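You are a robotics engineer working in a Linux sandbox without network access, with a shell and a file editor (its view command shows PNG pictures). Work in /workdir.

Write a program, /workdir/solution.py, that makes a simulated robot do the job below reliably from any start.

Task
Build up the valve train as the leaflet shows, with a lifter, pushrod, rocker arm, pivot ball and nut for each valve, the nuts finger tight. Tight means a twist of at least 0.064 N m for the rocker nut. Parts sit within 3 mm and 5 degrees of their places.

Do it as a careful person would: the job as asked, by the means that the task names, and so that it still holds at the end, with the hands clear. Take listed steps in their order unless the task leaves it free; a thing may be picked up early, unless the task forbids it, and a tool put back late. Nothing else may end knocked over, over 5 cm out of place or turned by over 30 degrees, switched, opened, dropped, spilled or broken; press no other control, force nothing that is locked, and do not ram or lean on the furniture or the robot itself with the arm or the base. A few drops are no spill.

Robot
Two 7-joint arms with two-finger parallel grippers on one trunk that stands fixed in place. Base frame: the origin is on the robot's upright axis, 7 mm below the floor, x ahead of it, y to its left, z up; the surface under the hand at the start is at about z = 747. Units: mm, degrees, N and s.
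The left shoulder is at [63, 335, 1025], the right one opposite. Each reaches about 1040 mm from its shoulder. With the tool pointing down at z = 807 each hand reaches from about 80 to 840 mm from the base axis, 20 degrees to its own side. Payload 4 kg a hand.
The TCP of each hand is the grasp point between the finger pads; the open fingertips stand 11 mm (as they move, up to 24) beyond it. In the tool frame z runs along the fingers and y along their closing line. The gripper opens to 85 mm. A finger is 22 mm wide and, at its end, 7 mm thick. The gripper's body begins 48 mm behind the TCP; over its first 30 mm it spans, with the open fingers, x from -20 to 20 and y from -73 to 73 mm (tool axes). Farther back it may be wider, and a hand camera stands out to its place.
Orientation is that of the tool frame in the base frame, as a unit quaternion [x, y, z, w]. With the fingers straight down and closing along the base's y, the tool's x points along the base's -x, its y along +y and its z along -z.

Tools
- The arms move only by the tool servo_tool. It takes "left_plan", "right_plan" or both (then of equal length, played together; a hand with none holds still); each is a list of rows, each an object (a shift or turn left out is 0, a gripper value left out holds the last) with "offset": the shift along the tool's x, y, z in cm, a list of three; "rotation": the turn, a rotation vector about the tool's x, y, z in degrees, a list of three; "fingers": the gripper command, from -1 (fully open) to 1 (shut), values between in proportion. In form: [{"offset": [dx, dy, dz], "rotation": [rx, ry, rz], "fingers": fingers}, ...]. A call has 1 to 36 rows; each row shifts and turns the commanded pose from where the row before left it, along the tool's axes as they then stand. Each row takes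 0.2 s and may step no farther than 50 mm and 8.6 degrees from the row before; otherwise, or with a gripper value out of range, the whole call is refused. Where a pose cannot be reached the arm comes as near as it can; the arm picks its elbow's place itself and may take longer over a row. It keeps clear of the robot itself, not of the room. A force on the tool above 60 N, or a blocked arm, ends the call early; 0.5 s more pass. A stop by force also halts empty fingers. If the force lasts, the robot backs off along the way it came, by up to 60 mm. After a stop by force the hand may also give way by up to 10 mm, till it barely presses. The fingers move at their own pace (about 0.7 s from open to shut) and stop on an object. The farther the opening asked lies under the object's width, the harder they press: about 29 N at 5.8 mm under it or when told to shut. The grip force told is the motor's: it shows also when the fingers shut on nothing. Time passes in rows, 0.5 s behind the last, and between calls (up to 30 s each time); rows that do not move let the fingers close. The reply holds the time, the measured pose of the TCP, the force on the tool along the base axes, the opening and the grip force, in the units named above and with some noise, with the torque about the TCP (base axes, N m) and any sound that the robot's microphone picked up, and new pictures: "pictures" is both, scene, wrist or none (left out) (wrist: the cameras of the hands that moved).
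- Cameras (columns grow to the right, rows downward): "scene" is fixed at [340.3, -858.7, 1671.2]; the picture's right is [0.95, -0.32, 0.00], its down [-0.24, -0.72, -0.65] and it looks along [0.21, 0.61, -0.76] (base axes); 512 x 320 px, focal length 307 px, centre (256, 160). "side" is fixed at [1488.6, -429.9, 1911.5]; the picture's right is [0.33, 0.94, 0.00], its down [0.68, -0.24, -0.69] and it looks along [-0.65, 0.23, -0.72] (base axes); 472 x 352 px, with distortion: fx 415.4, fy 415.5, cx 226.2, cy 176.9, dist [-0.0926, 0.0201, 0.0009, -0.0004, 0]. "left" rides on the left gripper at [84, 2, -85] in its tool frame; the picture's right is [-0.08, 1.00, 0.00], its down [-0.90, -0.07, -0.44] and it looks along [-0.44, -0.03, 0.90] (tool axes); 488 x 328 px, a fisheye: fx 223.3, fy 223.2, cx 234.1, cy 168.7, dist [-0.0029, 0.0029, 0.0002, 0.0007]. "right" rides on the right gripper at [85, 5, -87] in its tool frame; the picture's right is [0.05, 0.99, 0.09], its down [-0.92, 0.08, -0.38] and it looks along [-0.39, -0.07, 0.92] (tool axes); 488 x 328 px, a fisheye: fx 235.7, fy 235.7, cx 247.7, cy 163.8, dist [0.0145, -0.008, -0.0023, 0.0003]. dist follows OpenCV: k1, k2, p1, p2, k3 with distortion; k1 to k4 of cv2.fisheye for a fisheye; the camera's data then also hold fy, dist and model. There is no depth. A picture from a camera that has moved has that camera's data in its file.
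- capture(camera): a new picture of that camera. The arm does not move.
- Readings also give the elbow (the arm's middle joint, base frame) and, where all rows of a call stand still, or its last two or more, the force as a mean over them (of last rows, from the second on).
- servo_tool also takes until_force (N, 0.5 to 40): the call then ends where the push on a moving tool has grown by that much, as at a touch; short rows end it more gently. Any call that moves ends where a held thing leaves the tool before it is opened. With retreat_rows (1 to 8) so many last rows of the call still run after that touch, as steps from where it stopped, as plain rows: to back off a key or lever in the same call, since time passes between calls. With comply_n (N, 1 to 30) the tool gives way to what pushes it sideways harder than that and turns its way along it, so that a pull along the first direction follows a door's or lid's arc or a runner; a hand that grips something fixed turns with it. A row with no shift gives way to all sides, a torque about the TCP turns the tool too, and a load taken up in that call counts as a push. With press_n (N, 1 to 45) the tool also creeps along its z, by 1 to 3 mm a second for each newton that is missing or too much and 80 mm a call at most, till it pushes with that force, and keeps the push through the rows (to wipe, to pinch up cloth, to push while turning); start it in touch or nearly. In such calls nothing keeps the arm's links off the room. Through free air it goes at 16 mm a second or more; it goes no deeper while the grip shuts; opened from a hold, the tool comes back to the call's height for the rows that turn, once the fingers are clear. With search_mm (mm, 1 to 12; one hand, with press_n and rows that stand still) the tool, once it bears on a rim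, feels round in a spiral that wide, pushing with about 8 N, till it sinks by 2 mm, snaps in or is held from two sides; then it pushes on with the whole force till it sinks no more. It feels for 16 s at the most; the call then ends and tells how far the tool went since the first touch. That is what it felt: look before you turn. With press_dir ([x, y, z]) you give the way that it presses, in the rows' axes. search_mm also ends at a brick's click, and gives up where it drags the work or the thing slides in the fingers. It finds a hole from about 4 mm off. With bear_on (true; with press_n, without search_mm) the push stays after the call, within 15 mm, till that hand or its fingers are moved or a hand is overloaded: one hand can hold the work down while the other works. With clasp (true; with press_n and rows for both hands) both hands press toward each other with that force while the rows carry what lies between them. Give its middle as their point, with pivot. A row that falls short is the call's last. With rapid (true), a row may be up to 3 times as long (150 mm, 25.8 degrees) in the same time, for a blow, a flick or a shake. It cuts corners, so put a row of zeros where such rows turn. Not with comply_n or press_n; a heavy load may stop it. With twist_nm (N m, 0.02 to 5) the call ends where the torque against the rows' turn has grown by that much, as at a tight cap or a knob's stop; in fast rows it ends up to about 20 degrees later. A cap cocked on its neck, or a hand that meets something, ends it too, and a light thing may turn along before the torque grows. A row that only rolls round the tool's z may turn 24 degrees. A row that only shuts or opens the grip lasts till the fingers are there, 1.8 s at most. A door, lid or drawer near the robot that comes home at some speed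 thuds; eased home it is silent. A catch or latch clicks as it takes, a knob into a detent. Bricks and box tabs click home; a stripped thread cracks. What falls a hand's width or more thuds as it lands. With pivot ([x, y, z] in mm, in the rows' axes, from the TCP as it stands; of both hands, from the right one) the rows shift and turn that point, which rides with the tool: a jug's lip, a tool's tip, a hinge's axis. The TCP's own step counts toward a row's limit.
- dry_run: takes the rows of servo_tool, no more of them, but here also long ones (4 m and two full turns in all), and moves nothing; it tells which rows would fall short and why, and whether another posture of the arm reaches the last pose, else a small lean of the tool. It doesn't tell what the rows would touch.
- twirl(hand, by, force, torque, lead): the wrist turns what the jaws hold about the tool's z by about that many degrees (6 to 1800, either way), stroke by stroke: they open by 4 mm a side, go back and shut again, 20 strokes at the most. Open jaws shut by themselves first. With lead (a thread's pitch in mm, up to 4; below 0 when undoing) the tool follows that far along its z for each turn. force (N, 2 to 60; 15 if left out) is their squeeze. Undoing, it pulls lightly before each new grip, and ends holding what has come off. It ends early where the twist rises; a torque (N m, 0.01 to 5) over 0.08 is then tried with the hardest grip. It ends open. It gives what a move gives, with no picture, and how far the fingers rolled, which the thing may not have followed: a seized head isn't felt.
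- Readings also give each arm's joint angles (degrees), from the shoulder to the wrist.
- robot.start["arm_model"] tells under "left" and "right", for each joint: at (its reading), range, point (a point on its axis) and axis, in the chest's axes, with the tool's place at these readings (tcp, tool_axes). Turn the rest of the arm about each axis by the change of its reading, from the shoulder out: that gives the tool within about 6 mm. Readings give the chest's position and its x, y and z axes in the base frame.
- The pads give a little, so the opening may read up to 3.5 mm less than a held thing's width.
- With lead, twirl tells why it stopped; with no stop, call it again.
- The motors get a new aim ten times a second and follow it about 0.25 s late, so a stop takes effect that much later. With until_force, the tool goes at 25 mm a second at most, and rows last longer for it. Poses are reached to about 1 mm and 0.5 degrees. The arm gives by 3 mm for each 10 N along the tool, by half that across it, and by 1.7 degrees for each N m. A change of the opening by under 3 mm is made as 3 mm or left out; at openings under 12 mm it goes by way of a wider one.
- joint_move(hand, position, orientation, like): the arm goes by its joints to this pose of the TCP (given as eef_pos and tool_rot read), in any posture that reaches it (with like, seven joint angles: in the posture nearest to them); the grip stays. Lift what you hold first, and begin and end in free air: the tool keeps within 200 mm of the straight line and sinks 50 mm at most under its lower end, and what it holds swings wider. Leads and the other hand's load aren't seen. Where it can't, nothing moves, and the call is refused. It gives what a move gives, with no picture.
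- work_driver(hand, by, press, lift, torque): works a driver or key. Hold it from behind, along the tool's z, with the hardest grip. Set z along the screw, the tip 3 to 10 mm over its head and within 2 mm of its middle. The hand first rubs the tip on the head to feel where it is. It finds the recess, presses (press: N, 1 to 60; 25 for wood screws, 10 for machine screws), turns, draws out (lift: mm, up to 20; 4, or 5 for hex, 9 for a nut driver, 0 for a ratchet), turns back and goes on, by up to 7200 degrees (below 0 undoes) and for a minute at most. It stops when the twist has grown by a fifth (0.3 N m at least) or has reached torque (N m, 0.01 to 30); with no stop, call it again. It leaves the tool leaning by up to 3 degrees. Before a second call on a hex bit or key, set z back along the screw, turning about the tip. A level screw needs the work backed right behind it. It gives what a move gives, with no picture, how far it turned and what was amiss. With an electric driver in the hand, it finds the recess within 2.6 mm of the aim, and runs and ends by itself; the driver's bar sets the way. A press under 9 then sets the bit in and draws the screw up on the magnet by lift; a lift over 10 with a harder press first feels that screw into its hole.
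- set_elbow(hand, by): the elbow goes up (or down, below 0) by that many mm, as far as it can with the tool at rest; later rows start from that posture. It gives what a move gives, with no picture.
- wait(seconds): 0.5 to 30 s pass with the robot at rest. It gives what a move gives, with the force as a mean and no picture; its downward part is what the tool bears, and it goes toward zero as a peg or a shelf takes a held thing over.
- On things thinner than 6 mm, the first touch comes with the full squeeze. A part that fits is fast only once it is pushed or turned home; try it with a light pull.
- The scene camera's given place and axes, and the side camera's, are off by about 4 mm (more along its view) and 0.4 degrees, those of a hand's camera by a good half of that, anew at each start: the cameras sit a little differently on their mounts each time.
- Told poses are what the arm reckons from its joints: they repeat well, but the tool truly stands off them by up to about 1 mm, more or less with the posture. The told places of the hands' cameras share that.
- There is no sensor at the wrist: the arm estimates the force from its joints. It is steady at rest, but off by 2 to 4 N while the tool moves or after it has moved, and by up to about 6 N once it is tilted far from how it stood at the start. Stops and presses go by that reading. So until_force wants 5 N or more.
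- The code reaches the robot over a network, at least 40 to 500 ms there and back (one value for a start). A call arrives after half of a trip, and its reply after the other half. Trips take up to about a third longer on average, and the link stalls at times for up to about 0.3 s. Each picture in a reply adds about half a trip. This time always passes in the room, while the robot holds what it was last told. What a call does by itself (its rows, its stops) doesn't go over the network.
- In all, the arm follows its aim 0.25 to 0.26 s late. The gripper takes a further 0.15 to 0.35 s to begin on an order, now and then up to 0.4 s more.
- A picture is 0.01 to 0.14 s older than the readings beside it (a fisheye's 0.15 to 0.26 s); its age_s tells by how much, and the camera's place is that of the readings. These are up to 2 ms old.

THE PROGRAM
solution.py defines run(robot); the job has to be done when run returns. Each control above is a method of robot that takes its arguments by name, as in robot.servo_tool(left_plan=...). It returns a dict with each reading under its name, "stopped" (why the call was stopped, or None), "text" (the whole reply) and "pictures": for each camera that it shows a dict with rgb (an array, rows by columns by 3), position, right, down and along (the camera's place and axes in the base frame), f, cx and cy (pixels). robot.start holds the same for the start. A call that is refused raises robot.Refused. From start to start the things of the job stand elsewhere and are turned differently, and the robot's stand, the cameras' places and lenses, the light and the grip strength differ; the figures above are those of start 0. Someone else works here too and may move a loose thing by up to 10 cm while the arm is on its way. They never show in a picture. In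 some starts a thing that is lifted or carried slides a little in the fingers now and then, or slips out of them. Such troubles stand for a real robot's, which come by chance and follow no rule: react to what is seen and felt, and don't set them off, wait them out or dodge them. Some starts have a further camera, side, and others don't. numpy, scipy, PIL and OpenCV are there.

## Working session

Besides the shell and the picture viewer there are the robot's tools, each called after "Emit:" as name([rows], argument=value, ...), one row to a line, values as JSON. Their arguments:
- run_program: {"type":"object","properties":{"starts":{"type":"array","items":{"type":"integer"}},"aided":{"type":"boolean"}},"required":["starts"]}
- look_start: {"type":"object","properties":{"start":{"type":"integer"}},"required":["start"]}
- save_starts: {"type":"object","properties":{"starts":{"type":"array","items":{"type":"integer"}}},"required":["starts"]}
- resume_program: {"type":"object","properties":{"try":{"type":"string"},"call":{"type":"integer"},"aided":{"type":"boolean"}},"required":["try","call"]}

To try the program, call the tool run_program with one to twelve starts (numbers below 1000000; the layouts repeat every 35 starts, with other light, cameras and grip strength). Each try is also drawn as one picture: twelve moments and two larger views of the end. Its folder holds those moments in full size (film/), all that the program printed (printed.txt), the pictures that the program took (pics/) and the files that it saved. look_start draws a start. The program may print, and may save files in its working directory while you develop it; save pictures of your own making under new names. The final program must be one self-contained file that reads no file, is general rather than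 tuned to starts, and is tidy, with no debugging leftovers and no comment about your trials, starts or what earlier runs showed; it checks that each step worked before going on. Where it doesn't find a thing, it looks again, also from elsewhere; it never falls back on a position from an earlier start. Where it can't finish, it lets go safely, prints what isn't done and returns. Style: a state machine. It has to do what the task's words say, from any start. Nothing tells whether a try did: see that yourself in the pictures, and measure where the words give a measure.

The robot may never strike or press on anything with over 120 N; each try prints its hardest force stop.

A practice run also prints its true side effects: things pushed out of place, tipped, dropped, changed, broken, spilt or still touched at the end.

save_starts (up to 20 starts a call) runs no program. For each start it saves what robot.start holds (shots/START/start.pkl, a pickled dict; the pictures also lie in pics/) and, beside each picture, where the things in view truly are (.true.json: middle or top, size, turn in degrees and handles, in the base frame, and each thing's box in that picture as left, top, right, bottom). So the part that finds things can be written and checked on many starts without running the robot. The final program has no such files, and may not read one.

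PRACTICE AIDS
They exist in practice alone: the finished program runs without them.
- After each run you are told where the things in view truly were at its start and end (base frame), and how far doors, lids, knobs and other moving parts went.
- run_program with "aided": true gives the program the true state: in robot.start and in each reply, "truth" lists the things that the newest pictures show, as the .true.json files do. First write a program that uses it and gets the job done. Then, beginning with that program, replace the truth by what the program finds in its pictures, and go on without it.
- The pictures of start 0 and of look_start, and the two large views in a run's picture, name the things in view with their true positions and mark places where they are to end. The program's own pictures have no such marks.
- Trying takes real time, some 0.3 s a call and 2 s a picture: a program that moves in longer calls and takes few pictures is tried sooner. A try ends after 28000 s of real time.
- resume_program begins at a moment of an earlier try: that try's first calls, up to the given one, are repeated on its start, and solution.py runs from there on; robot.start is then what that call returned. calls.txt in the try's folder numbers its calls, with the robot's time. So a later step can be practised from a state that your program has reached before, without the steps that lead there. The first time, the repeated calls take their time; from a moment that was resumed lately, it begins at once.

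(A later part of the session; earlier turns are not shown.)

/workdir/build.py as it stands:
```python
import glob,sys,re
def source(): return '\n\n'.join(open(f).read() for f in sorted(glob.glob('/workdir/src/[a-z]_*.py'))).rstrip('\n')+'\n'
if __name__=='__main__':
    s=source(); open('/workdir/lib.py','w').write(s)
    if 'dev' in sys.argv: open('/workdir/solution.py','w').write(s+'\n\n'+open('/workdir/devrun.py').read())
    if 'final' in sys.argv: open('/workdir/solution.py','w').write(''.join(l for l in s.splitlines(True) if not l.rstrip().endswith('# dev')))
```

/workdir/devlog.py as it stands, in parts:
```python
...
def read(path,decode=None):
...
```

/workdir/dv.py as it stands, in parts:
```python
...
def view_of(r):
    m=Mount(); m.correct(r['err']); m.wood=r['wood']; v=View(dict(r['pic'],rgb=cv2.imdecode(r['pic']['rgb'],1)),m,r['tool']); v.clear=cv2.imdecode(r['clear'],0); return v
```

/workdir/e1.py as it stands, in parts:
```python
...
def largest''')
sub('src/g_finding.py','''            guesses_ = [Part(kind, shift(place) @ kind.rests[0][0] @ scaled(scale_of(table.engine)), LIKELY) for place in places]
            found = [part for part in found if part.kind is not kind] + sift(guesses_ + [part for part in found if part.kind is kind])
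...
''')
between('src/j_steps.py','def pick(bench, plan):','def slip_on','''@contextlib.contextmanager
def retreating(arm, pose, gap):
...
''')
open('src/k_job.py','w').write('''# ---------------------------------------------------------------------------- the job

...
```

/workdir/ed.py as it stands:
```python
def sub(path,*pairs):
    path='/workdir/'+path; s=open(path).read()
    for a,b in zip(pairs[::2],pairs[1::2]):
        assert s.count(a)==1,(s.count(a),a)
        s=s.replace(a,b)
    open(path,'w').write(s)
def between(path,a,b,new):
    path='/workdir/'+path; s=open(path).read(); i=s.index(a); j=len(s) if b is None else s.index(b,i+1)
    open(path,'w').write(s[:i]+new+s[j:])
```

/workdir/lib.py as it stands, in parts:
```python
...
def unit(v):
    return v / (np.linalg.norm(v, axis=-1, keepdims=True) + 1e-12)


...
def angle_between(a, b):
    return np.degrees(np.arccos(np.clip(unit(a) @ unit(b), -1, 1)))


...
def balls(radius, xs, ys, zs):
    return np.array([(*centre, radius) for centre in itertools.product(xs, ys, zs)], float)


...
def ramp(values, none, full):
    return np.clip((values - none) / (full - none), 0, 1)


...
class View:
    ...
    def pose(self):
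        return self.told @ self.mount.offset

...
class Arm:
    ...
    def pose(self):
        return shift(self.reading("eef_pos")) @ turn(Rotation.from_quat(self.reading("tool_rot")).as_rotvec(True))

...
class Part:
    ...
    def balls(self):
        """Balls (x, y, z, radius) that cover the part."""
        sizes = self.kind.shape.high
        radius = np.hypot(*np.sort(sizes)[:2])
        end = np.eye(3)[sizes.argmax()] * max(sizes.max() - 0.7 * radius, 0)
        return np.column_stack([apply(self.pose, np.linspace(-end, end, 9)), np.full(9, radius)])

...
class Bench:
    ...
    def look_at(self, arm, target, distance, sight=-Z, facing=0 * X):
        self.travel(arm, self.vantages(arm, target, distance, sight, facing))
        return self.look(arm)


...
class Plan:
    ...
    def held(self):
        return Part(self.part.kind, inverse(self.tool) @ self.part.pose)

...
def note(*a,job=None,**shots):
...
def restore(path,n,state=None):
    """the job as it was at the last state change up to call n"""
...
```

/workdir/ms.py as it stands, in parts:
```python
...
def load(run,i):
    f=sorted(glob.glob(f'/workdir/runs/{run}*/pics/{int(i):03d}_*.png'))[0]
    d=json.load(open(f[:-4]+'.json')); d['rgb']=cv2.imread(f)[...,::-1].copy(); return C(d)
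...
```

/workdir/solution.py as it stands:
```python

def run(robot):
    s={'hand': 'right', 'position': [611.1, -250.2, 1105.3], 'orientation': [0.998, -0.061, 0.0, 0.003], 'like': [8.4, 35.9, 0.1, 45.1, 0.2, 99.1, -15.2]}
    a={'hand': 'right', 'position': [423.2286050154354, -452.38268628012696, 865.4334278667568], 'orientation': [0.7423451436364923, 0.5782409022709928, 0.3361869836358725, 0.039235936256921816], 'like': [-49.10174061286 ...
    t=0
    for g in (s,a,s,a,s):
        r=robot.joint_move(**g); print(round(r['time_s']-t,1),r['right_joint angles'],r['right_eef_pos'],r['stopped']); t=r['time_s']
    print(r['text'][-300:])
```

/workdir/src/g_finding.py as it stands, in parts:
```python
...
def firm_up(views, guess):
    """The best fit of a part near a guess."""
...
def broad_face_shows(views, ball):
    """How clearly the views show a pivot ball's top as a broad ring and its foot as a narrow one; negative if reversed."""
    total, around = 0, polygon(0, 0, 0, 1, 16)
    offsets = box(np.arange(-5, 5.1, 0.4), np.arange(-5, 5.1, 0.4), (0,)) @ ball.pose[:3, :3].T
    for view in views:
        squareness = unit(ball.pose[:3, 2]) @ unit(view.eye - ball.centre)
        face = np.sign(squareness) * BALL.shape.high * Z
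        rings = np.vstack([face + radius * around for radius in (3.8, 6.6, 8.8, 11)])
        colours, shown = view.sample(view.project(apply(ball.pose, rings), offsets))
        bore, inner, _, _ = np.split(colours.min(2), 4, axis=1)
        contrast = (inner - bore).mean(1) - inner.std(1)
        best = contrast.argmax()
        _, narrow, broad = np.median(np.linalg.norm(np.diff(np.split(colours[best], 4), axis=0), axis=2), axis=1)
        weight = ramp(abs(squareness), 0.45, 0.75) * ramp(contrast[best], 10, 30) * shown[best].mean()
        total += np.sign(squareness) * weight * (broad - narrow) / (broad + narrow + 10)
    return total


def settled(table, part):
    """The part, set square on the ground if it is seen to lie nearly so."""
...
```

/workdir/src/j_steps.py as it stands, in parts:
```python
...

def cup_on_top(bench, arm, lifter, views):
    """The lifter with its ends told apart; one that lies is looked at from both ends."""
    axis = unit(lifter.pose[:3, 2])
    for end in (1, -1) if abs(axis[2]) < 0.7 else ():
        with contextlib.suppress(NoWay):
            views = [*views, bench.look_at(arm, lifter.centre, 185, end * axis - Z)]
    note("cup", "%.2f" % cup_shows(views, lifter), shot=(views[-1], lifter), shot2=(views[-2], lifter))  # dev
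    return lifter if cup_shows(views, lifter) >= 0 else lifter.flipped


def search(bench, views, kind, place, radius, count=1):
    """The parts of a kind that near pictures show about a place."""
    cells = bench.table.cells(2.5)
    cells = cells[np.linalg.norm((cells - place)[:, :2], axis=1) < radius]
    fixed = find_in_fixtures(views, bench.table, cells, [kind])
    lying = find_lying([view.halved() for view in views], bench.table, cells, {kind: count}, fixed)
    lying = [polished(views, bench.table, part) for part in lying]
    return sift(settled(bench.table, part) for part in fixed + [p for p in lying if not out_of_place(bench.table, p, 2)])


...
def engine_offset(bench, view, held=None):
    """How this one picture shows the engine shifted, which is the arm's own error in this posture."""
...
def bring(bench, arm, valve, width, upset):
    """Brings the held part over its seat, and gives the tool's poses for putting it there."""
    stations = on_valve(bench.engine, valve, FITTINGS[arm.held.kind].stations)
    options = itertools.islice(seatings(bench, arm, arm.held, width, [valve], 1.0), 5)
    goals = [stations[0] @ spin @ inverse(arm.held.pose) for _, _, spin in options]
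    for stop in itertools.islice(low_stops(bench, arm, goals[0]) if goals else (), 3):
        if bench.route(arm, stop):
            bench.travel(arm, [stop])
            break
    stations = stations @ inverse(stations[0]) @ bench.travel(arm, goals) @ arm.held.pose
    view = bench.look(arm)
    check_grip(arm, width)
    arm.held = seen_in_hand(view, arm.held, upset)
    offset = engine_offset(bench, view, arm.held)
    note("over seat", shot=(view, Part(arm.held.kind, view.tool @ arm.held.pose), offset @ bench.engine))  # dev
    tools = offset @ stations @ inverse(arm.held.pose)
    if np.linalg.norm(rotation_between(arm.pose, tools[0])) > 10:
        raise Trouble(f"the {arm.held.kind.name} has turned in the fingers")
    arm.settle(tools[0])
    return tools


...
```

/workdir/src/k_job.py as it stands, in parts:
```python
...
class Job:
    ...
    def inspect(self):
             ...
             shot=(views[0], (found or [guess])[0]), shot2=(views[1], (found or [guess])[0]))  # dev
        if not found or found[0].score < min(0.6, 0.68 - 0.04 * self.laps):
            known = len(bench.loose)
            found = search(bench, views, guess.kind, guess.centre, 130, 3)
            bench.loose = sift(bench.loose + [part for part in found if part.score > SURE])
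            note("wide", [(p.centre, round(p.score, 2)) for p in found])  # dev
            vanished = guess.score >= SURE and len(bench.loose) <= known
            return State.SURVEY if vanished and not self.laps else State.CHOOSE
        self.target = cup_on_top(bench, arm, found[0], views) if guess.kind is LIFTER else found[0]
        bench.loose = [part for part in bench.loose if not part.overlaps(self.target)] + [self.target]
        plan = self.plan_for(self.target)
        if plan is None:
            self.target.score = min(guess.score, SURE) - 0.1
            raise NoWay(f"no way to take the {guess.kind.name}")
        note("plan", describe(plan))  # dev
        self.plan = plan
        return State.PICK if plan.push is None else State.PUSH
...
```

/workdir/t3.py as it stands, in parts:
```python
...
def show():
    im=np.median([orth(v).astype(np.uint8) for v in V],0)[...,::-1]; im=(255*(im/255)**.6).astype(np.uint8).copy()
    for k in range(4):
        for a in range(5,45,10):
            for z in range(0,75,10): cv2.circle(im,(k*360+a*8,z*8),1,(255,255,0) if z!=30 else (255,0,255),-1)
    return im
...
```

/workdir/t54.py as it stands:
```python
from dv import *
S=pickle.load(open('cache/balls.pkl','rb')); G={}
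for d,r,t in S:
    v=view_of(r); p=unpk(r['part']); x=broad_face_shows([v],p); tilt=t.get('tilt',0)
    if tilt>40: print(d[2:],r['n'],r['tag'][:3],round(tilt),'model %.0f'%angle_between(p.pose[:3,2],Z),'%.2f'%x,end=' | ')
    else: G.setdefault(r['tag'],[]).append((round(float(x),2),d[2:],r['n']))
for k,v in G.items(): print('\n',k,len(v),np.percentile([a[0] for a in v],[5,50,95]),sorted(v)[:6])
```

View /workdir/v/a.png

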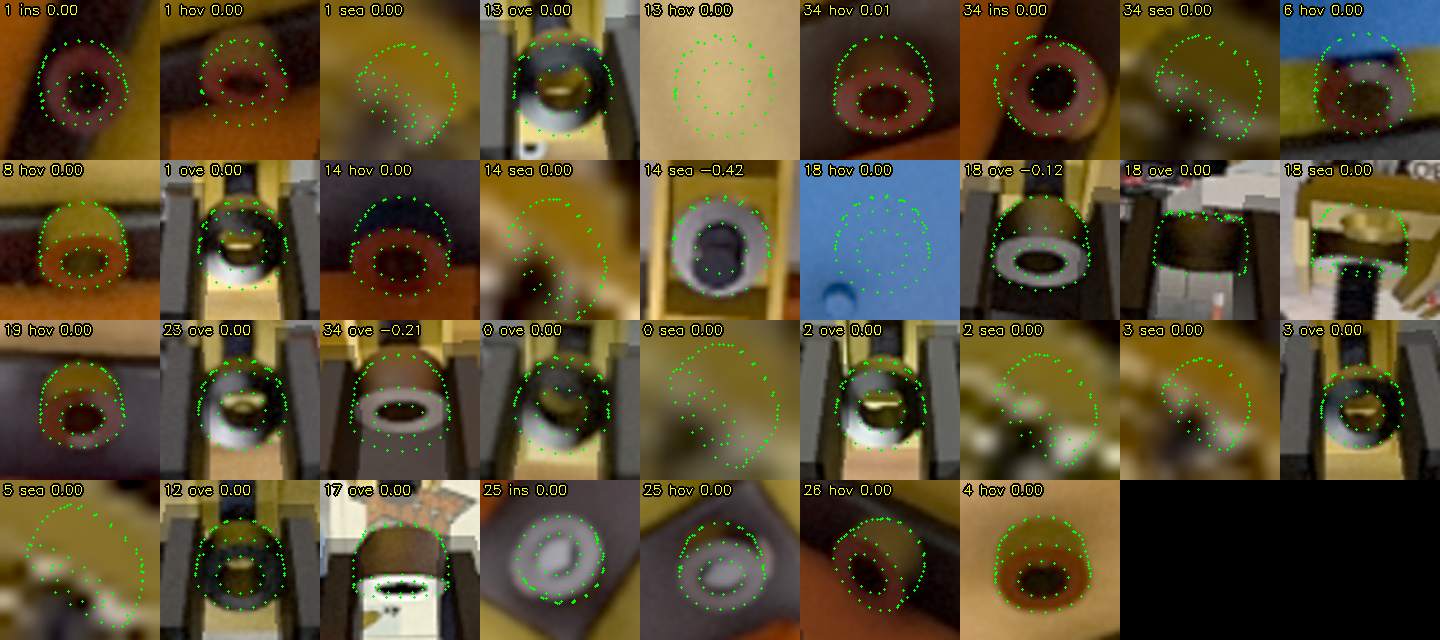

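```bash
cd /workdir && python - <<'E'
import ed
ed.sub('src/g_finding.py','np.split(colours.min(2), 4, axis=1)','np.split(colours.mean(2), 4, axis=1)',
'''ramp(abs(squareness), 0.45, 0.75) * ramp(contrast[best], 10, 30)''','''ramp(abs(squareness), 0.5, 0.8) * ramp(contrast[best], 5, 20)''')
ed.between('src/j_steps.py','def cup_on_top','def search','''def ends_told_apart(bench, arm, part, views):
    """The lifter or pivot ball with its top at the right end; in doubt it is looked at from the ends that show."""
    top_shows, axis = cup_shows if part.kind is LIFTER else broad_face_shows, unit(part.pose[:3, 2])
    for end in 1, -1:
        if end * axis[2] > -0.3 and (abs(top_shows(views, part)) < 0.6 or abs(axis[2]) < 0.3):
            with contextlib.suppress(NoWay):
                views = [*views, bench.look_at(arm, part.centre, 175, -end * axis - 0.9 * Z)]
    note("ends", "%.2f" % top_shows(views, part), len(views), shot=(views[-1], part), shot2=(views[-2], part))  # dev
    if top_shows(views, part) > -0.05:
        return part
    return replace(settled(bench.table, firm_up(views, part.flipped)), score=part.score)


''')
ed.sub('src/k_job.py','cup_on_top(bench, arm, found[0], views) if guess.kind is LIFTER else found[0]','ends_told_apart(bench, arm, found[0], views) if guess.kind in (LIFTER, BALL) else found[0]')
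ed.sub('src/j_steps.py','''    offset = engine_offset(bench, view, arm.held)
    note("over seat"''','''    if arm.held.kind is BALL and broad_face_shows([view], Part(BALL, view.tool @ arm.held.pose)) < -0.35:
        arm.held = arm.held.flipped
    offset = engine_offset(bench, view, arm.held)
    note("over seat"''')
E
python t54.py | tail -7 | cut -c1-200; cat > t58.py <<'E'
from dv import *
S=pickle.load(open('cache/balls.pkl','rb')); done=set()
for d,r,t in S:
    if t.get('tilt',0)>40 and r['tag']=='inspect' and (d,r['n']) not in done:
        done.add((d,r['n'])); V=[view_of(x) for e,x,_ in S if e==d and x['n']==r['n'] and x['tag']=='inspect']
        try: b=restore('runs/'+d,r['n'])[0].bench
        except Exception as e: print(e); continue
        for v in V: v.screens=b.table.screens
        f=search(b,V,BALL,np.array(t['centre']),20)[0]
        print(d,r['n'],round(t['tilt']),'model %.0f'%angle_between(f.pose[:3,2],Z),f.centre-t['centre'],'%.2f ends %.2f'%(f.score,broad_face_shows(V,f)))
E
python t58.py
```

```text
 inspect 276 [0.22 0.61 0.85] [(0.0, '0_start1', 484), (0.0, '0_start1', 504), (-0.0, '0_start1', 678), (0.0, '4_start25', 495), (0.02, '0_start1', 698), (0.07, '0_start1', 698)]

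 hover 125 [0.   0.54 0.79] [(-0.03, '2_start18', 834), (-0.02, '2_start34', 473), (-0.01, '0_start1', 682), (-0.0, '0_start1', 488), (0.0, '0_start13', 483), (0.0, '2_start18', 791)]

 over seat 108 [0.   0.31 0.7 ] [(-0.22, '2_start34', 485), (-0.1, '2_start18', 845), (-0.03, '4_start25', 484), (0.0, '0_start13', 466), (0.0, '0_start13', 542), (0.0, '0_start6', 564)]

 seated 191 [0.   0.56 0.82] [(-0.6, '2_start14', 732), (0.0, '0_start1', 568), (0.0, '0_start1', 760), (0.0, '0_start1', 897), (0.0, '0_start1', 1029), (0.0, '0_start1', 1156)]
020_start13 552 57 model 59 [0.23 0.82 0.93] 0.68 ends 0.80
022_start13 514 57 model 59 [0.25 0.67 1.23] 0.70 ends 0.84
022_start18 855 90 model 90 [-0.09  0.64  0.03] 0.79 ends 0.00
023_start0 1349 180 model 180 [ 0.45 -0.03 -1.53] 1.06 ends 0.74
023_start0 1380 57 model 60 [-0.23  0.34 -0.62] 0.83 ends 0.30
024_start11 519 57 model 65 [-0.11 -0.57  0.75] 0.67 ends 0.00
024_start17 624 57 model 61 [0.56 0.01 1.12] 0.67 ends 0.42
024_start26 631 180 model 180 [-0.42  0.8  -0.31] 0.86 ends 1.10
```

```bash
cd /workdir && python build.py dev && python -c "import ast;ast.parse(open('solution.py').read())"
```

```text
(no output)
```

Emit:
run_program(starts=[27,28,29,31,32,33,35,37,38,40,44,45], aided=true)

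```text
start 27: the program ran to its end; ended at 2353 s after 777 calls; force stops 0; side effects: none; picture: runs/026_start27/film.png
truly, at the start (base frame, mm): hydraulic lifter middle [546.0, 298.0, 768.0], turned -101.0 degrees; pushrod middle [480.0, 325.0, 819.0], turned -95.0 degrees; pressed rocker arm middle [618.0, -94.0, 753.0], turned -133.0 degrees; pivot ball middle [270.0, 97.0, 750.0], turned 85.0 degrees; hydraulic lifter middle [310.0, 433.0, 768.0], turned 51.0 degrees; pushrod middle [475.0, 279.0, 819.0], turned -95.0 degrees; pressed rocker arm middle [374.0, -450.0, 753.0], turned -32.0 degrees; pivot ball middle [339.0, -146.0, 750.0], turned -82.0 degrees; hydraulic lifter middle [319.0, 254.0, 768.0], turned -165.0 degrees; pushrod middle [471.0, 233.0, 819.0], turned -95.0 degrees; pressed rocker arm middle [479.0, -447.0, 753.0], turned 12.0 degrees; pivot ball middle [286.0, -346.0, 750.0], turned 111.0 degrees; hydraulic lifter middle [534.0, 248.0, 768.0], turned 102.0 degrees; pushrod middle [467.0, 187.0, 819.0], turned -95.0 degrees; pressed rocker arm middle [435.0, -165.0, 762.0], turned 41.0 degrees; pivot ball middle [351.0, -343.0, 759.0], turned -128.0 degrees
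truly, at the end (base frame, mm): hydraulic lifter middle [413.0, -82.0, 794.0], turned 179.0 degrees; pushrod middle [429.0, -81.0, 873.0], turned 76.0 degrees; pressed rocker arm middle [468.0, 70.0, 936.0], turned -88.0 degrees; pivot ball middle [462.0, 70.0, 936.0], turned 70.0 degrees; hydraulic lifter middle [411.0, -34.0, 794.0], turned -92.0 degrees; pushrod middle [428.0, -33.0, 873.0], turned 92.0 degrees; pressed rocker arm middle [473.0, -79.0, 936.0], turned -87.0 degrees; pivot ball middle [465.0, 22.0, 936.0], turned -66.0 degrees; hydraulic lifter middle [409.0, 20.0, 794.0], turned -11.0 degrees; pushrod middle [425.0, 21.0, 873.0], turned 99.0 degrees; pressed rocker arm middle [472.0, -31.0, 936.0], turned -88.0 degrees; pivot ball middle [467.0, -32.0, 936.0], turned -65.0 degrees; hydraulic lifter middle [407.0, 68.0, 794.0], turned -28.0 degrees; pushrod middle [423.0, 69.0, 873.0], turned 90.0 degrees; pressed rocker arm middle [468.0, 23.0, 936.0], turned -88.0 degrees; pivot ball middle [469.0, -80.0, 936.0], turned -109.0 degrees

start 28: the program ran to its end; ended at 2766 s after 889 calls; force stops 0; side effects: none; picture: runs/026_start28/film.png
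truly, at the start (base frame, mm): hydraulic lifter middle [593.0, 131.0, 761.0], turned 8.0 degrees; pushrod middle [484.0, 205.0, 821.0], turned -78.0 degrees; pressed rocker arm middle [620.0, -357.0, 745.0], turned -126.0 degrees; pivot ball middle [392.0, -364.0, 751.0], turned -154.0 degrees; hydraulic lifter middle [600.0, 43.0, 761.0], turned -64.0 degrees; pushrod middle [496.0, 153.0, 821.0], turned -78.0 degrees; pressed rocker arm middle [662.0, -471.0, 744.0], turned -50.0 degrees; pivot ball middle [601.0, -503.0, 744.0], turned 92.0 degrees; hydraulic lifter middle [446.0, -50.0, 770.0], turned -10.0 degrees; pushrod middle [507.0, 100.0, 821.0], turned -78.0 degrees; pressed rocker arm middle [329.0, -478.0, 745.0], turned -79.0 degrees; pivot ball middle [414.0, -468.0, 751.0], turned 107.0 degrees; hydraulic lifter middle [291.0, 151.0, 761.0], turned -107.0 degrees; pushrod middle [519.0, 47.0, 821.0], turned -78.0 degrees; pressed rocker arm middle [367.0, -516.0, 755.0], turned -91.0 degrees; pivot ball middle [440.0, -645.0, 740.0], turned -25.0 degrees
truly, at the end (base frame, mm): hydraulic lifter middle [441.0, -215.0, 792.0], turned 121.0 degrees; pushrod middle [458.0, -96.0, 884.0], turned 80.0 degrees; pressed rocker arm middle [510.0, -95.0, 958.0], turned -90.0 degrees; pivot ball middle [505.0, -214.0, 957.0], turned 109.0 degrees; hydraulic lifter middle [439.0, -96.0, 792.0], turned 34.0 degrees; pushrod middle [459.0, -152.0, 884.0], turned -108.0 degrees; pressed rocker arm middle [511.0, -151.0, 958.0], turned -89.0 degrees; pivot ball middle [504.0, -95.0, 957.0], turned 53.0 degrees; hydraulic lifter middle [440.0, -152.0, 792.0], turned 90.0 degrees; pushrod middle [460.0, -215.0, 884.0], turned 134.0 degrees; pressed rocker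 arm middle [510.0, -213.0, 958.0], turned -89.0 degrees; pivot ball middle [506.0, -269.0, 957.0], turned -177.0 degrees; hydraulic lifter middle [441.0, -271.0, 792.0], turned 169.0 degrees; pushrod middle [461.0, -270.0, 884.0], turned -114.0 degrees; pressed rocker arm middle [511.0, -269.0, 958.0], turned -89.0 degrees; pivot ball middle [504.0, -152.0, 957.0], turned 20.0 degrees

start 29: the program ran to its end; ended at 3059 s after 1007 calls; force stops 0; side effects: none; picture: runs/026_start29/film.png
truly, at the start (base frame, mm): hydraulic lifter middle [545.0, 321.0, 765.0], turned -159.0 degrees; pushrod middle [622.0, 244.0, 809.0], turned -132.0 degrees; pressed rocker arm middle [439.0, -261.0, 746.0], turned -176.0 degrees; pivot ball middle [360.0, 11.0, 736.0], turned 122.0 degrees; hydraulic lifter middle [354.0, 67.0, 755.0], turned 141.0 degrees; pushrod middle [589.0, 208.0, 809.0], turned -132.0 degrees; pressed rocker arm middle [441.0, -521.0, 740.0], turned 33.0 degrees; pivot ball middle [358.0, -459.0, 746.0], turned 172.0 degrees; hydraulic lifter middle [429.0, 61.0, 763.0], turned 157.0 degrees; pushrod middle [556.0, 171.0, 809.0], turned -132.0 degrees; pressed rocker arm middle [547.0, -454.0, 750.0], turned -36.0 degrees; pivot ball middle [584.0, -154.0, 744.0], turned -16.0 degrees; hydraulic lifter middle [420.0, 236.0, 755.0], turned 4.0 degrees; pushrod middle [523.0, 135.0, 809.0], turned -132.0 degrees; pressed rocker arm middle [283.0, -402.0, 740.0], turned 148.0 degrees; pivot ball middle [478.0, -423.0, 746.0], turned 73.0 degrees
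truly, at the end (base frame, mm): hydraulic lifter middle [444.0, -155.0, 783.0], turned 99.0 degrees; pushrod middle [465.0, -106.0, 866.0], turned 140.0 degrees; pressed rocker arm middle [516.0, -52.0, 933.0], turned -94.0 degrees; pivot ball middle [510.0, -52.0, 933.0], turned -51.0 degrees; hydraulic lifter middle [451.0, -48.0, 783.0], turned -15.0 degrees; pushrod middle [469.0, -49.0, 866.0], turned 124.0 degrees; pressed rocker arm middle [519.0, -1.0, 933.0], turned -94.0 degrees; pivot ball middle [514.0, -1.0, 933.0], turned -114.0 degrees; hydraulic lifter middle [455.0, 3.0, 783.0], turned 61.0 degrees; pushrod middle [472.0, 1.0, 866.0], turned -119.0 degrees; pressed rocker arm middle [507.0, -159.0, 933.0], turned -93.0 degrees; pivot ball middle [506.0, -109.0, 933.0], turned -13.0 degrees; hydraulic lifter middle [448.0, -105.0, 783.0], turned 76.0 degrees; pushrod middle [462.0, -156.0, 866.0], turned -104.0 degrees; pressed rocker arm middle [513.0, -108.0, 934.0], turned -94.0 degrees; pivot ball middle [503.0, -159.0, 933.0], turned 19.0 degrees

start 31: the program ran to its end; ended at 3000 s after 1059 calls; force stops 0; side effects: none; picture: runs/026_start31/film.png
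truly, at the start (base frame, mm): hydraulic lifter middle [587.0, 144.0, 762.0], turned -76.0 degrees; pushrod middle [499.0, 278.0, 818.0], turned -90.0 degrees; pressed rocker arm middle [396.0, -561.0, 746.0], turned 105.0 degrees; pivot ball middle [340.0, -117.0, 743.0], turned 81.0 degrees; hydraulic lifter middle [653.0, 198.0, 762.0], turned 14.0 degrees; pushrod middle [499.0, 227.0, 818.0], turned -90.0 degrees; pressed rocker arm middle [405.0, -334.0, 756.0], turned 50.0 degrees; pivot ball middle [593.0, -296.0, 743.0], turned 5.0 degrees; hydraulic lifter middle [404.0, -112.0, 762.0], turned -92.0 degrees; pushrod middle [500.0, 176.0, 818.0], turned -90.0 degrees; pressed rocker arm middle [455.0, -269.0, 755.0], turned -69.0 degrees; pivot ball middle [624.0, -522.0, 743.0], turned -131.0 degrees; hydraulic lifter middle [382.0, 267.0, 773.0], turned -145.0 degrees; pushrod middle [500.0, 125.0, 818.0], turned -90.0 degrees; pressed rocker arm middle [582.0, -457.0, 756.0], turned -116.0 degrees; pivot ball middle [743.0, -259.0, 743.0], turned -2.0 degrees
truly, at the end (base frame, mm): hydraulic lifter middle [474.0, -82.0, 791.0], turned 166.0 degrees; pushrod middle [493.0, -83.0, 878.0], turned 85.0 degrees; pressed rocker arm middle [535.0, -197.0, 948.0], turned -94.0 degrees; pivot ball middle [539.0, -33.0, 947.0], turned -71.0 degrees; hydraulic lifter middle [471.0, -141.0, 791.0], turned 122.0 degrees; pushrod middle [486.0, -195.0, 878.0], turned 107.0 degrees; pressed rocker arm middle [545.0, -33.0, 948.0], turned -94.0 degrees; pivot ball middle [532.0, -144.0, 947.0], turned 112.0 degrees; hydraulic lifter middle [477.0, -29.0, 791.0], turned -151.0 degrees; pushrod middle [496.0, -30.0, 878.0], turned -94.0 degrees; pressed rocker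 arm middle [541.0, -86.0, 948.0], turned -94.0 degrees; pivot ball middle [529.0, -197.0, 947.0], turned -70.0 degrees; hydraulic lifter middle [467.0, -193.0, 791.0], turned -65.0 degrees; pushrod middle [489.0, -142.0, 878.0], turned -122.0 degrees; pressed rocker arm middle [538.0, -145.0, 948.0], turned -93.0 degrees; pivot ball middle [535.0, -85.0, 947.0], turned -30.0 degrees

start 32: the program did not end by itself; ended at 1848 s after 788 calls; force stops 0; side effects: none; picture: runs/026_start32/film.png
truly, at the start (base frame, mm): hydraulic lifter middle [502.0, 148.0, 781.0], turned -106.0 degrees; pushrod middle [575.0, 348.0, 829.0], turned -98.0 degrees; pressed rocker arm middle [598.0, 36.0, 762.0], turned -163.0 degrees; pivot ball middle [375.0, -30.0, 754.0], turned -41.0 degrees; hydraulic lifter middle [664.0, 42.0, 773.0], turned 109.0 degrees; pushrod middle [568.0, 298.0, 829.0], turned -98.0 degrees; pressed rocker arm middle [696.0, -282.0, 757.0], turned 14.0 degrees; pivot ball middle [558.0, -434.0, 754.0], turned -96.0 degrees; hydraulic lifter middle [284.0, -34.0, 773.0], turned 107.0 degrees; pushrod middle [561.0, 248.0, 829.0], turned -98.0 degrees; pressed rocker arm middle [371.0, -446.0, 757.0], turned -75.0 degrees; pivot ball middle [469.0, -179.0, 757.0], turned 3.0 degrees; hydraulic lifter middle [408.0, 435.0, 773.0], turned -120.0 degrees; pushrod middle [554.0, 198.0, 829.0], turned -98.0 degrees; pressed rocker arm middle [467.0, -231.0, 767.0], turned -59.0 degrees; pivot ball middle [559.0, -153.0, 754.0], turned 167.0 degrees
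truly, at the end (base frame, mm): hydraulic lifter middle [446.0, -32.0, 802.0], turned -4.0 degrees; pushrod middle [432.0, 172.0, 762.0], turned 147.0 degrees; pressed rocker arm middle [598.0, 36.0, 762.0], turned -163.0 degrees; pivot ball middle [375.0, -30.0, 754.0], turned -41.0 degrees; hydraulic lifter middle [440.0, 27.0, 802.0], turned 173.0 degrees; pushrod middle [468.0, -82.0, 888.0], turned 78.0 degrees; pressed rocker arm middle [696.0, -282.0, 757.0], turned 14.0 degrees; pivot ball middle [558.0, -434.0, 754.0], turned -96.0 degrees; hydraulic lifter middle [434.0, 79.0, 802.0], turned -49.0 degrees; pushrod middle [464.0, -30.0, 888.0], turned 96.0 degrees; pressed rocker arm middle [371.0, -446.0, 757.0], turned -75.0 degrees; pivot ball middle [469.0, -179.0, 757.0], turned 3.0 degrees; hydraulic lifter middle [450.0, -84.0, 802.0], turned -109.0 degrees; pushrod middle [458.0, 28.0, 888.0], turned 95.0 degrees; pressed rocker arm middle [467.0, -231.0, 767.0], turned -59.0 degrees; pivot ball middle [559.0, -153.0, 754.0], turned 167.0 degrees

start 33: the program ran to its end; ended at 3006 s after 1028 calls; force stops 0; side effects: none; picture: runs/026_start33/film.png
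truly, at the start (base frame, mm): hydraulic lifter middle [367.0, 2.0, 769.0], turned -139.0 degrees; pushrod middle [602.0, 319.0, 822.0], turned -124.0 degrees; pressed rocker arm middle [647.0, -55.0, 753.0], turned -176.0 degrees; pivot ball middle [309.0, -308.0, 750.0], turned -8.0 degrees; hydraulic lifter middle [464.0, 89.0, 776.0], turned 20.0 degrees; pushrod middle [575.0, 278.0, 822.0], turned -124.0 degrees; pressed rocker arm middle [632.0, -269.0, 753.0], turned 131.0 degrees; pivot ball middle [416.0, -450.0, 750.0], turned 134.0 degrees; hydraulic lifter middle [456.0, 297.0, 778.0], turned -65.0 degrees; pushrod middle [547.0, 238.0, 822.0], turned -124.0 degrees; pressed rocker arm middle [335.0, -173.0, 753.0], turned 171.0 degrees; pivot ball middle [442.0, -235.0, 759.0], turned -137.0 degrees; hydraulic lifter middle [339.0, 175.0, 769.0], turned 129.0 degrees; pushrod middle [520.0, 198.0, 822.0], turned -124.0 degrees; pressed rocker arm middle [702.0, -160.0, 753.0], turned 97.0 degrees; pivot ball middle [685.0, -343.0, 750.0], turned 25.0 degrees
truly, at the end (base frame, mm): hydraulic lifter middle [463.0, 46.0, 796.0], turned -90.0 degrees; pushrod middle [474.0, -112.0, 879.0], turned 104.0 degrees; pressed rocker arm middle [523.0, -63.0, 946.0], turned -93.0 degrees; pivot ball middle [520.0, -6.0, 945.0], turned -66.0 degrees; hydraulic lifter middle [458.0, -61.0, 796.0], turned 97.0 degrees; pushrod middle [476.0, -61.0, 879.0], turned 87.0 degrees; pressed rocker arm middle [521.0, -114.0, 946.0], turned -93.0 degrees; pivot ball middle [515.0, -114.0, 945.0], turned -114.0 degrees; hydraulic lifter middle [456.0, -111.0, 796.0], turned -83.0 degrees; pushrod middle [478.0, -4.0, 879.0], turned 100.0 degrees; pressed rocker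 arm middle [528.0, 44.0, 946.0], turned -93.0 degrees; pivot ball middle [521.0, 44.0, 945.0], turned 142.0 degrees; hydraulic lifter middle [461.0, -4.0, 796.0], turned -84.0 degrees; pushrod middle [480.0, 46.0, 879.0], turned 105.0 degrees; pressed rocker arm middle [525.0, -7.0, 946.0], turned -93.0 degrees; pivot ball middle [517.0, -63.0, 945.0], turned 59.0 degrees

start 35: the program ran to its end; ended at 2934 s after 1095 calls; force stops 0; side effects: none; picture: runs/026_start35/film.png
truly, at the start (base frame, mm): hydraulic lifter middle [613.0, 186.0, 782.0], turned -143.0 degrees; pushrod middle [677.0, 194.0, 827.0], turned -115.0 degrees; pressed rocker arm middle [465.0, -450.0, 757.0], turned -131.0 degrees; pivot ball middle [438.0, -352.0, 753.0], turned 163.0 degrees; hydraulic lifter middle [486.0, -66.0, 772.0], turned -49.0 degrees; pushrod middle [656.0, 149.0, 827.0], turned -115.0 degrees; pressed rocker arm middle [425.0, -227.0, 756.0], turned -39.0 degrees; pivot ball middle [481.0, -587.0, 753.0], turned -159.0 degrees; hydraulic lifter middle [681.0, 291.0, 772.0], turned 44.0 degrees; pushrod middle [635.0, 104.0, 827.0], turned -115.0 degrees; pressed rocker arm middle [622.0, -609.0, 756.0], turned -109.0 degrees; pivot ball middle [705.0, -620.0, 753.0], turned 98.0 degrees; hydraulic lifter middle [546.0, 312.0, 772.0], turned -84.0 degrees; pushrod middle [614.0, 59.0, 827.0], turned -115.0 degrees; pressed rocker arm middle [835.0, -436.0, 756.0], turned -11.0 degrees; rocker nut middle [605.0, -348.0, 765.0], turned -137.0 degrees
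truly, at the end (base frame, mm): hydraulic lifter middle [557.0, -135.0, 800.0], turned -176.0 degrees; pushrod middle [573.0, -83.0, 885.0], turned -68.0 degrees; pressed rocker arm middle [625.0, -190.0, 953.0], turned -88.0 degrees; pivot ball middle [621.0, -242.0, 953.0], turned -73.0 degrees; hydraulic lifter middle [562.0, -244.0, 800.0], turned -59.0 degrees; pushrod middle [575.0, -134.0, 885.0], turned -70.0 degrees; pressed rocker arm middle [621.0, -80.0, 953.0], turned -87.0 degrees; pivot ball middle [615.0, -81.0, 953.0], turned -158.0 degrees; hydraulic lifter middle [555.0, -83.0, 800.0], turned 150.0 degrees; pushrod middle [578.0, -192.0, 885.0], turned 151.0 degrees; pressed rocker arm middle [627.0, -242.0, 953.0], turned -88.0 degrees; pivot ball middle [617.0, -132.0, 952.0], turned 161.0 degrees; hydraulic lifter middle [560.0, -193.0, 800.0], turned 113.0 degrees; pushrod middle [580.0, -244.0, 885.0], turned -131.0 degrees; pressed rocker arm middle [623.0, -132.0, 953.0], turned -88.0 degrees; pivot ball middle [619.0, -191.0, 953.0], turned -158.0 degrees

start 37: the program ran to its end; ended at 3645 s after 1150 calls; force stops 0; side effects: none; picture: runs/026_start37/film.png
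truly, at the start (base frame, mm): hydraulic lifter middle [467.0, 201.0, 764.0], turned -45.0 degrees; pushrod middle [568.0, 254.0, 806.0], turned -101.0 degrees; pressed rocker arm middle [627.0, 37.0, 747.0], turned -86.0 degrees; pivot ball middle [616.0, -234.0, 739.0], turned -58.0 degrees; hydraulic lifter middle [387.0, 320.0, 755.0], turned -12.0 degrees; pushrod middle [559.0, 208.0, 806.0], turned -101.0 degrees; pressed rocker arm middle [632.0, -547.0, 740.0], turned -176.0 degrees; pivot ball middle [538.0, -323.0, 746.0], turned -133.0 degrees; hydraulic lifter middle [634.0, 195.0, 755.0], turned -101.0 degrees; pushrod middle [550.0, 161.0, 806.0], turned -101.0 degrees; pressed rocker arm middle [737.0, -93.0, 740.0], turned -168.0 degrees; hydraulic lifter middle [426.0, -26.0, 755.0], turned -48.0 degrees; pushrod middle [541.0, 115.0, 806.0], turned -101.0 degrees; pressed rocker arm middle [675.0, -409.0, 749.0], turned 1.0 degrees; pivot ball middle [804.0, -448.0, 736.0], turned -138.0 degrees; rocker nut middle [419.0, -356.0, 739.0], turned -47.0 degrees
truly, at the end (base frame, mm):

start 38: the program ran to its end; ended at 2306 s after 749 calls; force stops 0; side effects: none; picture: runs/026_start38/film.png
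truly, at the start (base frame, mm): hydraulic lifter middle [371.0, 99.0, 765.0], turned -160.0 degrees; pushrod middle [448.0, 205.0, 807.0], turned -73.0 degrees; pressed rocker arm middle [708.0, -284.0, 740.0], turned 84.0 degrees; pivot ball middle [332.0, -218.0, 737.0], turned -116.0 degrees; hydraulic lifter middle [467.0, -26.0, 763.0], turned -175.0 degrees; pushrod middle [462.0, 160.0, 807.0], turned -73.0 degrees; pressed rocker arm middle [381.0, -276.0, 740.0], turned -22.0 degrees; pivot ball middle [362.0, -156.0, 737.0], turned -58.0 degrees; hydraulic lifter middle [376.0, -39.0, 755.0], turned -36.0 degrees; pushrod middle [475.0, 116.0, 807.0], turned -73.0 degrees; pressed rocker arm middle [420.0, -168.0, 743.0], turned 13.0 degrees; pivot ball middle [478.0, -523.0, 746.0], turned -147.0 degrees; hydraulic lifter middle [675.0, -49.0, 755.0], turned 39.0 degrees; pushrod middle [489.0, 71.0, 807.0], turned -73.0 degrees; pressed rocker arm middle [333.0, -447.0, 746.0], turned 108.0 degrees; rocker nut middle [610.0, -563.0, 739.0], turned 124.0 degrees
truly, at the end (base frame, mm): hydraulic lifter middle [465.0, -226.0, 782.0], turned 32.0 degrees; pushrod middle [497.0, -77.0, 861.0], turned -96.0 degrees; pressed rocker arm middle [541.0, -81.0, 926.0], turned -96.0 degrees; pivot ball middle [521.0, -232.0, 925.0], turned -82.0 degrees; hydraulic lifter middle [480.0, -75.0, 782.0], turned -104.0 degrees; pushrod middle [481.0, -228.0, 861.0], turned -112.0 degrees; pressed rocker arm middle [529.0, -184.0, 926.0], turned -96.0 degrees; pivot ball middle [532.0, -129.0, 925.0], turned -19.0 degrees; hydraulic lifter middle [475.0, -124.0, 782.0], turned -66.0 degrees; pushrod middle [492.0, -125.0, 861.0], turned -104.0 degrees; pressed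 rocker arm middle [536.0, -130.0, 926.0], turned -96.0 degrees; pivot ball middle [536.0, -81.0, 925.0], turned -160.0 degrees; hydraulic lifter middle [470.0, -178.0, 782.0], turned 118.0 degrees; pushrod middle [486.0, -179.0, 861.0], turned -111.0 degrees; pressed rocker arm middle [527.0, -233.0, 926.0], turned -96.0 degrees; rocker nut middle [531.0, -129.0, 943.0], turned 72.0 degrees

start 40: the program ran to its end; ended at 2722 s after 986 calls; force stops 0; side effects: none; picture: runs/026_start40/film.png
truly, at the start (base frame, mm): hydraulic lifter middle [586.0, 396.0, 757.0], turned 63.0 degrees; pushrod middle [547.0, 300.0, 815.0], turned -82.0 degrees; pressed rocker arm middle [498.0, -403.0, 750.0], turned -61.0 degrees; pivot ball middle [680.0, -410.0, 736.0], turned 164.0 degrees; hydraulic lifter middle [669.0, 205.0, 757.0], turned 31.0 degrees; pushrod middle [554.0, 247.0, 815.0], turned -82.0 degrees; pressed rocker arm middle [571.0, -415.0, 750.0], turned 167.0 degrees; pivot ball middle [492.0, -214.0, 745.0], turned 179.0 degrees; hydraulic lifter middle [397.0, -24.0, 757.0], turned 29.0 degrees; pushrod middle [562.0, 194.0, 815.0], turned -82.0 degrees; pressed rocker arm middle [549.0, -574.0, 740.0], turned -136.0 degrees; pivot ball middle [399.0, -306.0, 747.0], turned -175.0 degrees; hydraulic lifter middle [398.0, 125.0, 757.0], turned -14.0 degrees; pushrod middle [570.0, 141.0, 815.0], turned -82.0 degrees; pressed rocker arm middle [414.0, -131.0, 740.0], turned -1.0 degrees; pivot ball middle [382.0, -358.0, 747.0], turned 128.0 degrees
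truly, at the end (base frame, mm): hydraulic lifter middle [467.0, -155.0, 787.0], turned 106.0 degrees; pushrod middle [489.0, -101.0, 878.0], turned -108.0 degrees; pressed rocker arm middle [542.0, -41.0, 951.0], turned -92.0 degrees; pivot ball middle [531.0, -158.0, 950.0], turned 68.0 degrees; hydraulic lifter middle [470.0, -100.0, 787.0], turned 118.0 degrees; pushrod middle [494.0, 16.0, 878.0], turned 178.0 degrees; pressed rocker arm middle [540.0, -103.0, 951.0], turned -92.0 degrees; pivot ball middle [536.0, -41.0, 950.0], turned 68.0 degrees; hydraulic lifter middle [472.0, -38.0, 787.0], turned 136.0 degrees; pushrod middle [492.0, -39.0, 878.0], turned -94.0 degrees; pressed rocker arm middle [537.0, -159.0, 951.0], turned -92.0 degrees; pivot ball middle [534.0, -102.0, 950.0], turned -113.0 degrees; hydraulic lifter middle [474.0, 17.0, 787.0], turned -150.0 degrees; pushrod middle [487.0, -156.0, 878.0], turned -113.0 degrees; pressed rocker arm middle [544.0, 14.0, 951.0], turned -92.0 degrees; pivot ball middle [538.0, 14.0, 950.0], turned -26.0 degrees

start 44: the program ran to its end; ended at 3291 s after 1147 calls; force stops 0; side effects: none; picture: runs/026_start44/film.png
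truly, at the start (base frame, mm): hydraulic lifter middle [544.0, 417.0, 768.0], turned -90.0 degrees; pushrod middle [467.0, 357.0, 826.0], turned -90.0 degrees; pressed rocker arm middle [339.0, -133.0, 752.0], turned -48.0 degrees; pivot ball middle [461.0, -126.0, 757.0], turned 135.0 degrees; hydraulic lifter middle [362.0, 209.0, 779.0], turned -81.0 degrees; pushrod middle [467.0, 305.0, 826.0], turned -90.0 degrees; pressed rocker arm middle [344.0, 56.0, 755.0], turned 23.0 degrees; pivot ball middle [627.0, -219.0, 748.0], turned 33.0 degrees; hydraulic lifter middle [260.0, 254.0, 768.0], turned -92.0 degrees; pushrod middle [467.0, 253.0, 826.0], turned -90.0 degrees; pressed rocker arm middle [527.0, -141.0, 760.0], turned -82.0 degrees; pivot ball middle [327.0, -63.0, 748.0], turned 18.0 degrees; hydraulic lifter middle [553.0, 300.0, 768.0], turned -113.0 degrees; pushrod middle [466.0, 201.0, 826.0], turned -90.0 degrees; pressed rocker arm middle [383.0, -223.0, 762.0], turned -109.0 degrees; pivot ball middle [240.0, -144.0, 748.0], turned 83.0 degrees
truly, at the end (base frame, mm): pushrod middle [416.0, -71.0, 886.0], turned 117.0 degrees; pressed rocker arm middle [470.0, 97.0, 958.0], turned -92.0 degrees; pivot ball middle [462.0, 43.0, 957.0], turned 25.0 degrees; hydraulic lifter middle [400.0, 45.0, 798.0], turned 58.0 degrees; pushrod middle [417.0, -17.0, 886.0], turned 88.0 degrees; pressed rocker arm middle [468.0, 44.0, 958.0], turned -91.0 degrees; pivot ball middle [459.0, -72.0, 957.0], turned 56.0 degrees; pushrod middle [419.0, 44.0, 886.0], turned 98.0 degrees; pressed rocker arm middle [466.0, -17.0, 958.0], turned -91.0 degrees; pivot ball middle [464.0, 97.0, 957.0], turned 72.0 degrees; pushrod middle [420.0, 98.0, 886.0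], turned 98.0 degrees; pressed rocker arm middle [464.0, -71.0, 958.0], turned -91.0 degrees; pivot ball middle [461.0, -17.0, 957.0], turned -111.0 degrees; rocker nut middle [463.0, 97.0, 976.0], turned -66.0 degrees; rocker nut middle [461.0, -17.0, 976.0], turned -81.0 degrees; rocker nut middle [462.0, 43.0, 976.0], turned -70.0 degrees

start 45: the program ran to its end; ended at 2546 s after 906 calls; force stops 0; side effects: none; picture: runs/026_start45/film.png
truly, at the start (base frame, mm): hydraulic lifter middle [502.0, 454.0, 756.0], turned 89.0 degrees; pushrod middle [550.0, 333.0, 807.0], turned -74.0 degrees; pressed rocker arm middle [411.0, -421.0, 740.0], turned 104.0 degrees; pivot ball middle [742.0, -240.0, 737.0], turned 14.0 degrees; hydraulic lifter middle [674.0, 148.0, 756.0], turned -113.0 degrees; pushrod middle [563.0, 288.0, 807.0], turned -74.0 degrees; pressed rocker arm middle [424.0, -21.0, 740.0], turned 70.0 degrees; pivot ball middle [536.0, -444.0, 737.0], turned -129.0 degrees; hydraulic lifter middle [657.0, 377.0, 756.0], turned 140.0 degrees; pushrod middle [576.0, 243.0, 807.0], turned -74.0 degrees; pressed rocker arm middle [651.0, -464.0, 740.0], turned 151.0 degrees; hydraulic lifter middle [681.0, 260.0, 756.0], turned 122.0 degrees; pushrod middle [589.0, 198.0, 807.0], turned -74.0 degrees; pressed rocker arm middle [674.0, -307.0, 750.0], turned -108.0 degrees; pivot ball middle [608.0, -351.0, 747.0], turned -4.0 degrees; rocker nut middle [483.0, -433.0, 740.0], turned -128.0 degrees
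truly, at the end (base frame, mm): hydraulic lifter middle [524.0, -76.0, 782.0], turned 11.0 degrees; pushrod middle [540.0, -26.0, 862.0], turned 104.0 degrees; pressed rocker arm middle [582.0, 79.0, 927.0], turned -88.0 degrees; pivot ball middle [580.0, -74.0, 926.0], turned -59.0 degrees; hydraulic lifter middle [519.0, 77.0, 782.0], turned 14.0 degrees; pushrod middle [538.0, 29.0, 862.0], turned 121.0 degrees; pressed rocker arm middle [584.0, 30.0, 927.0], turned -88.0 degrees; pivot ball middle [576.0, 79.0, 926.0], turned 149.0 degrees; hydraulic lifter middle [523.0, -27.0, 782.0], turned -99.0 degrees; pushrod middle [541.0, -75.0, 862.0], turned 103.0 degrees; pressed rocker arm middle [586.0, -74.0, 927.0], turned -88.0 degrees; pivot ball middle [579.0, -25.0, 926.0], turned 3.0 degrees; hydraulic lifter middle [521.0, 28.0, 782.0], turned -144.0 degrees; pushrod middle [537.0, 78.0, 862.0], turned -91.0 degrees; pressed rocker arm middle [585.0, -25.0, 927.0], turned -88.0 degrees; pivot ball middle [577.0, 30.0, 926.0], turned -142.0 degrees
```

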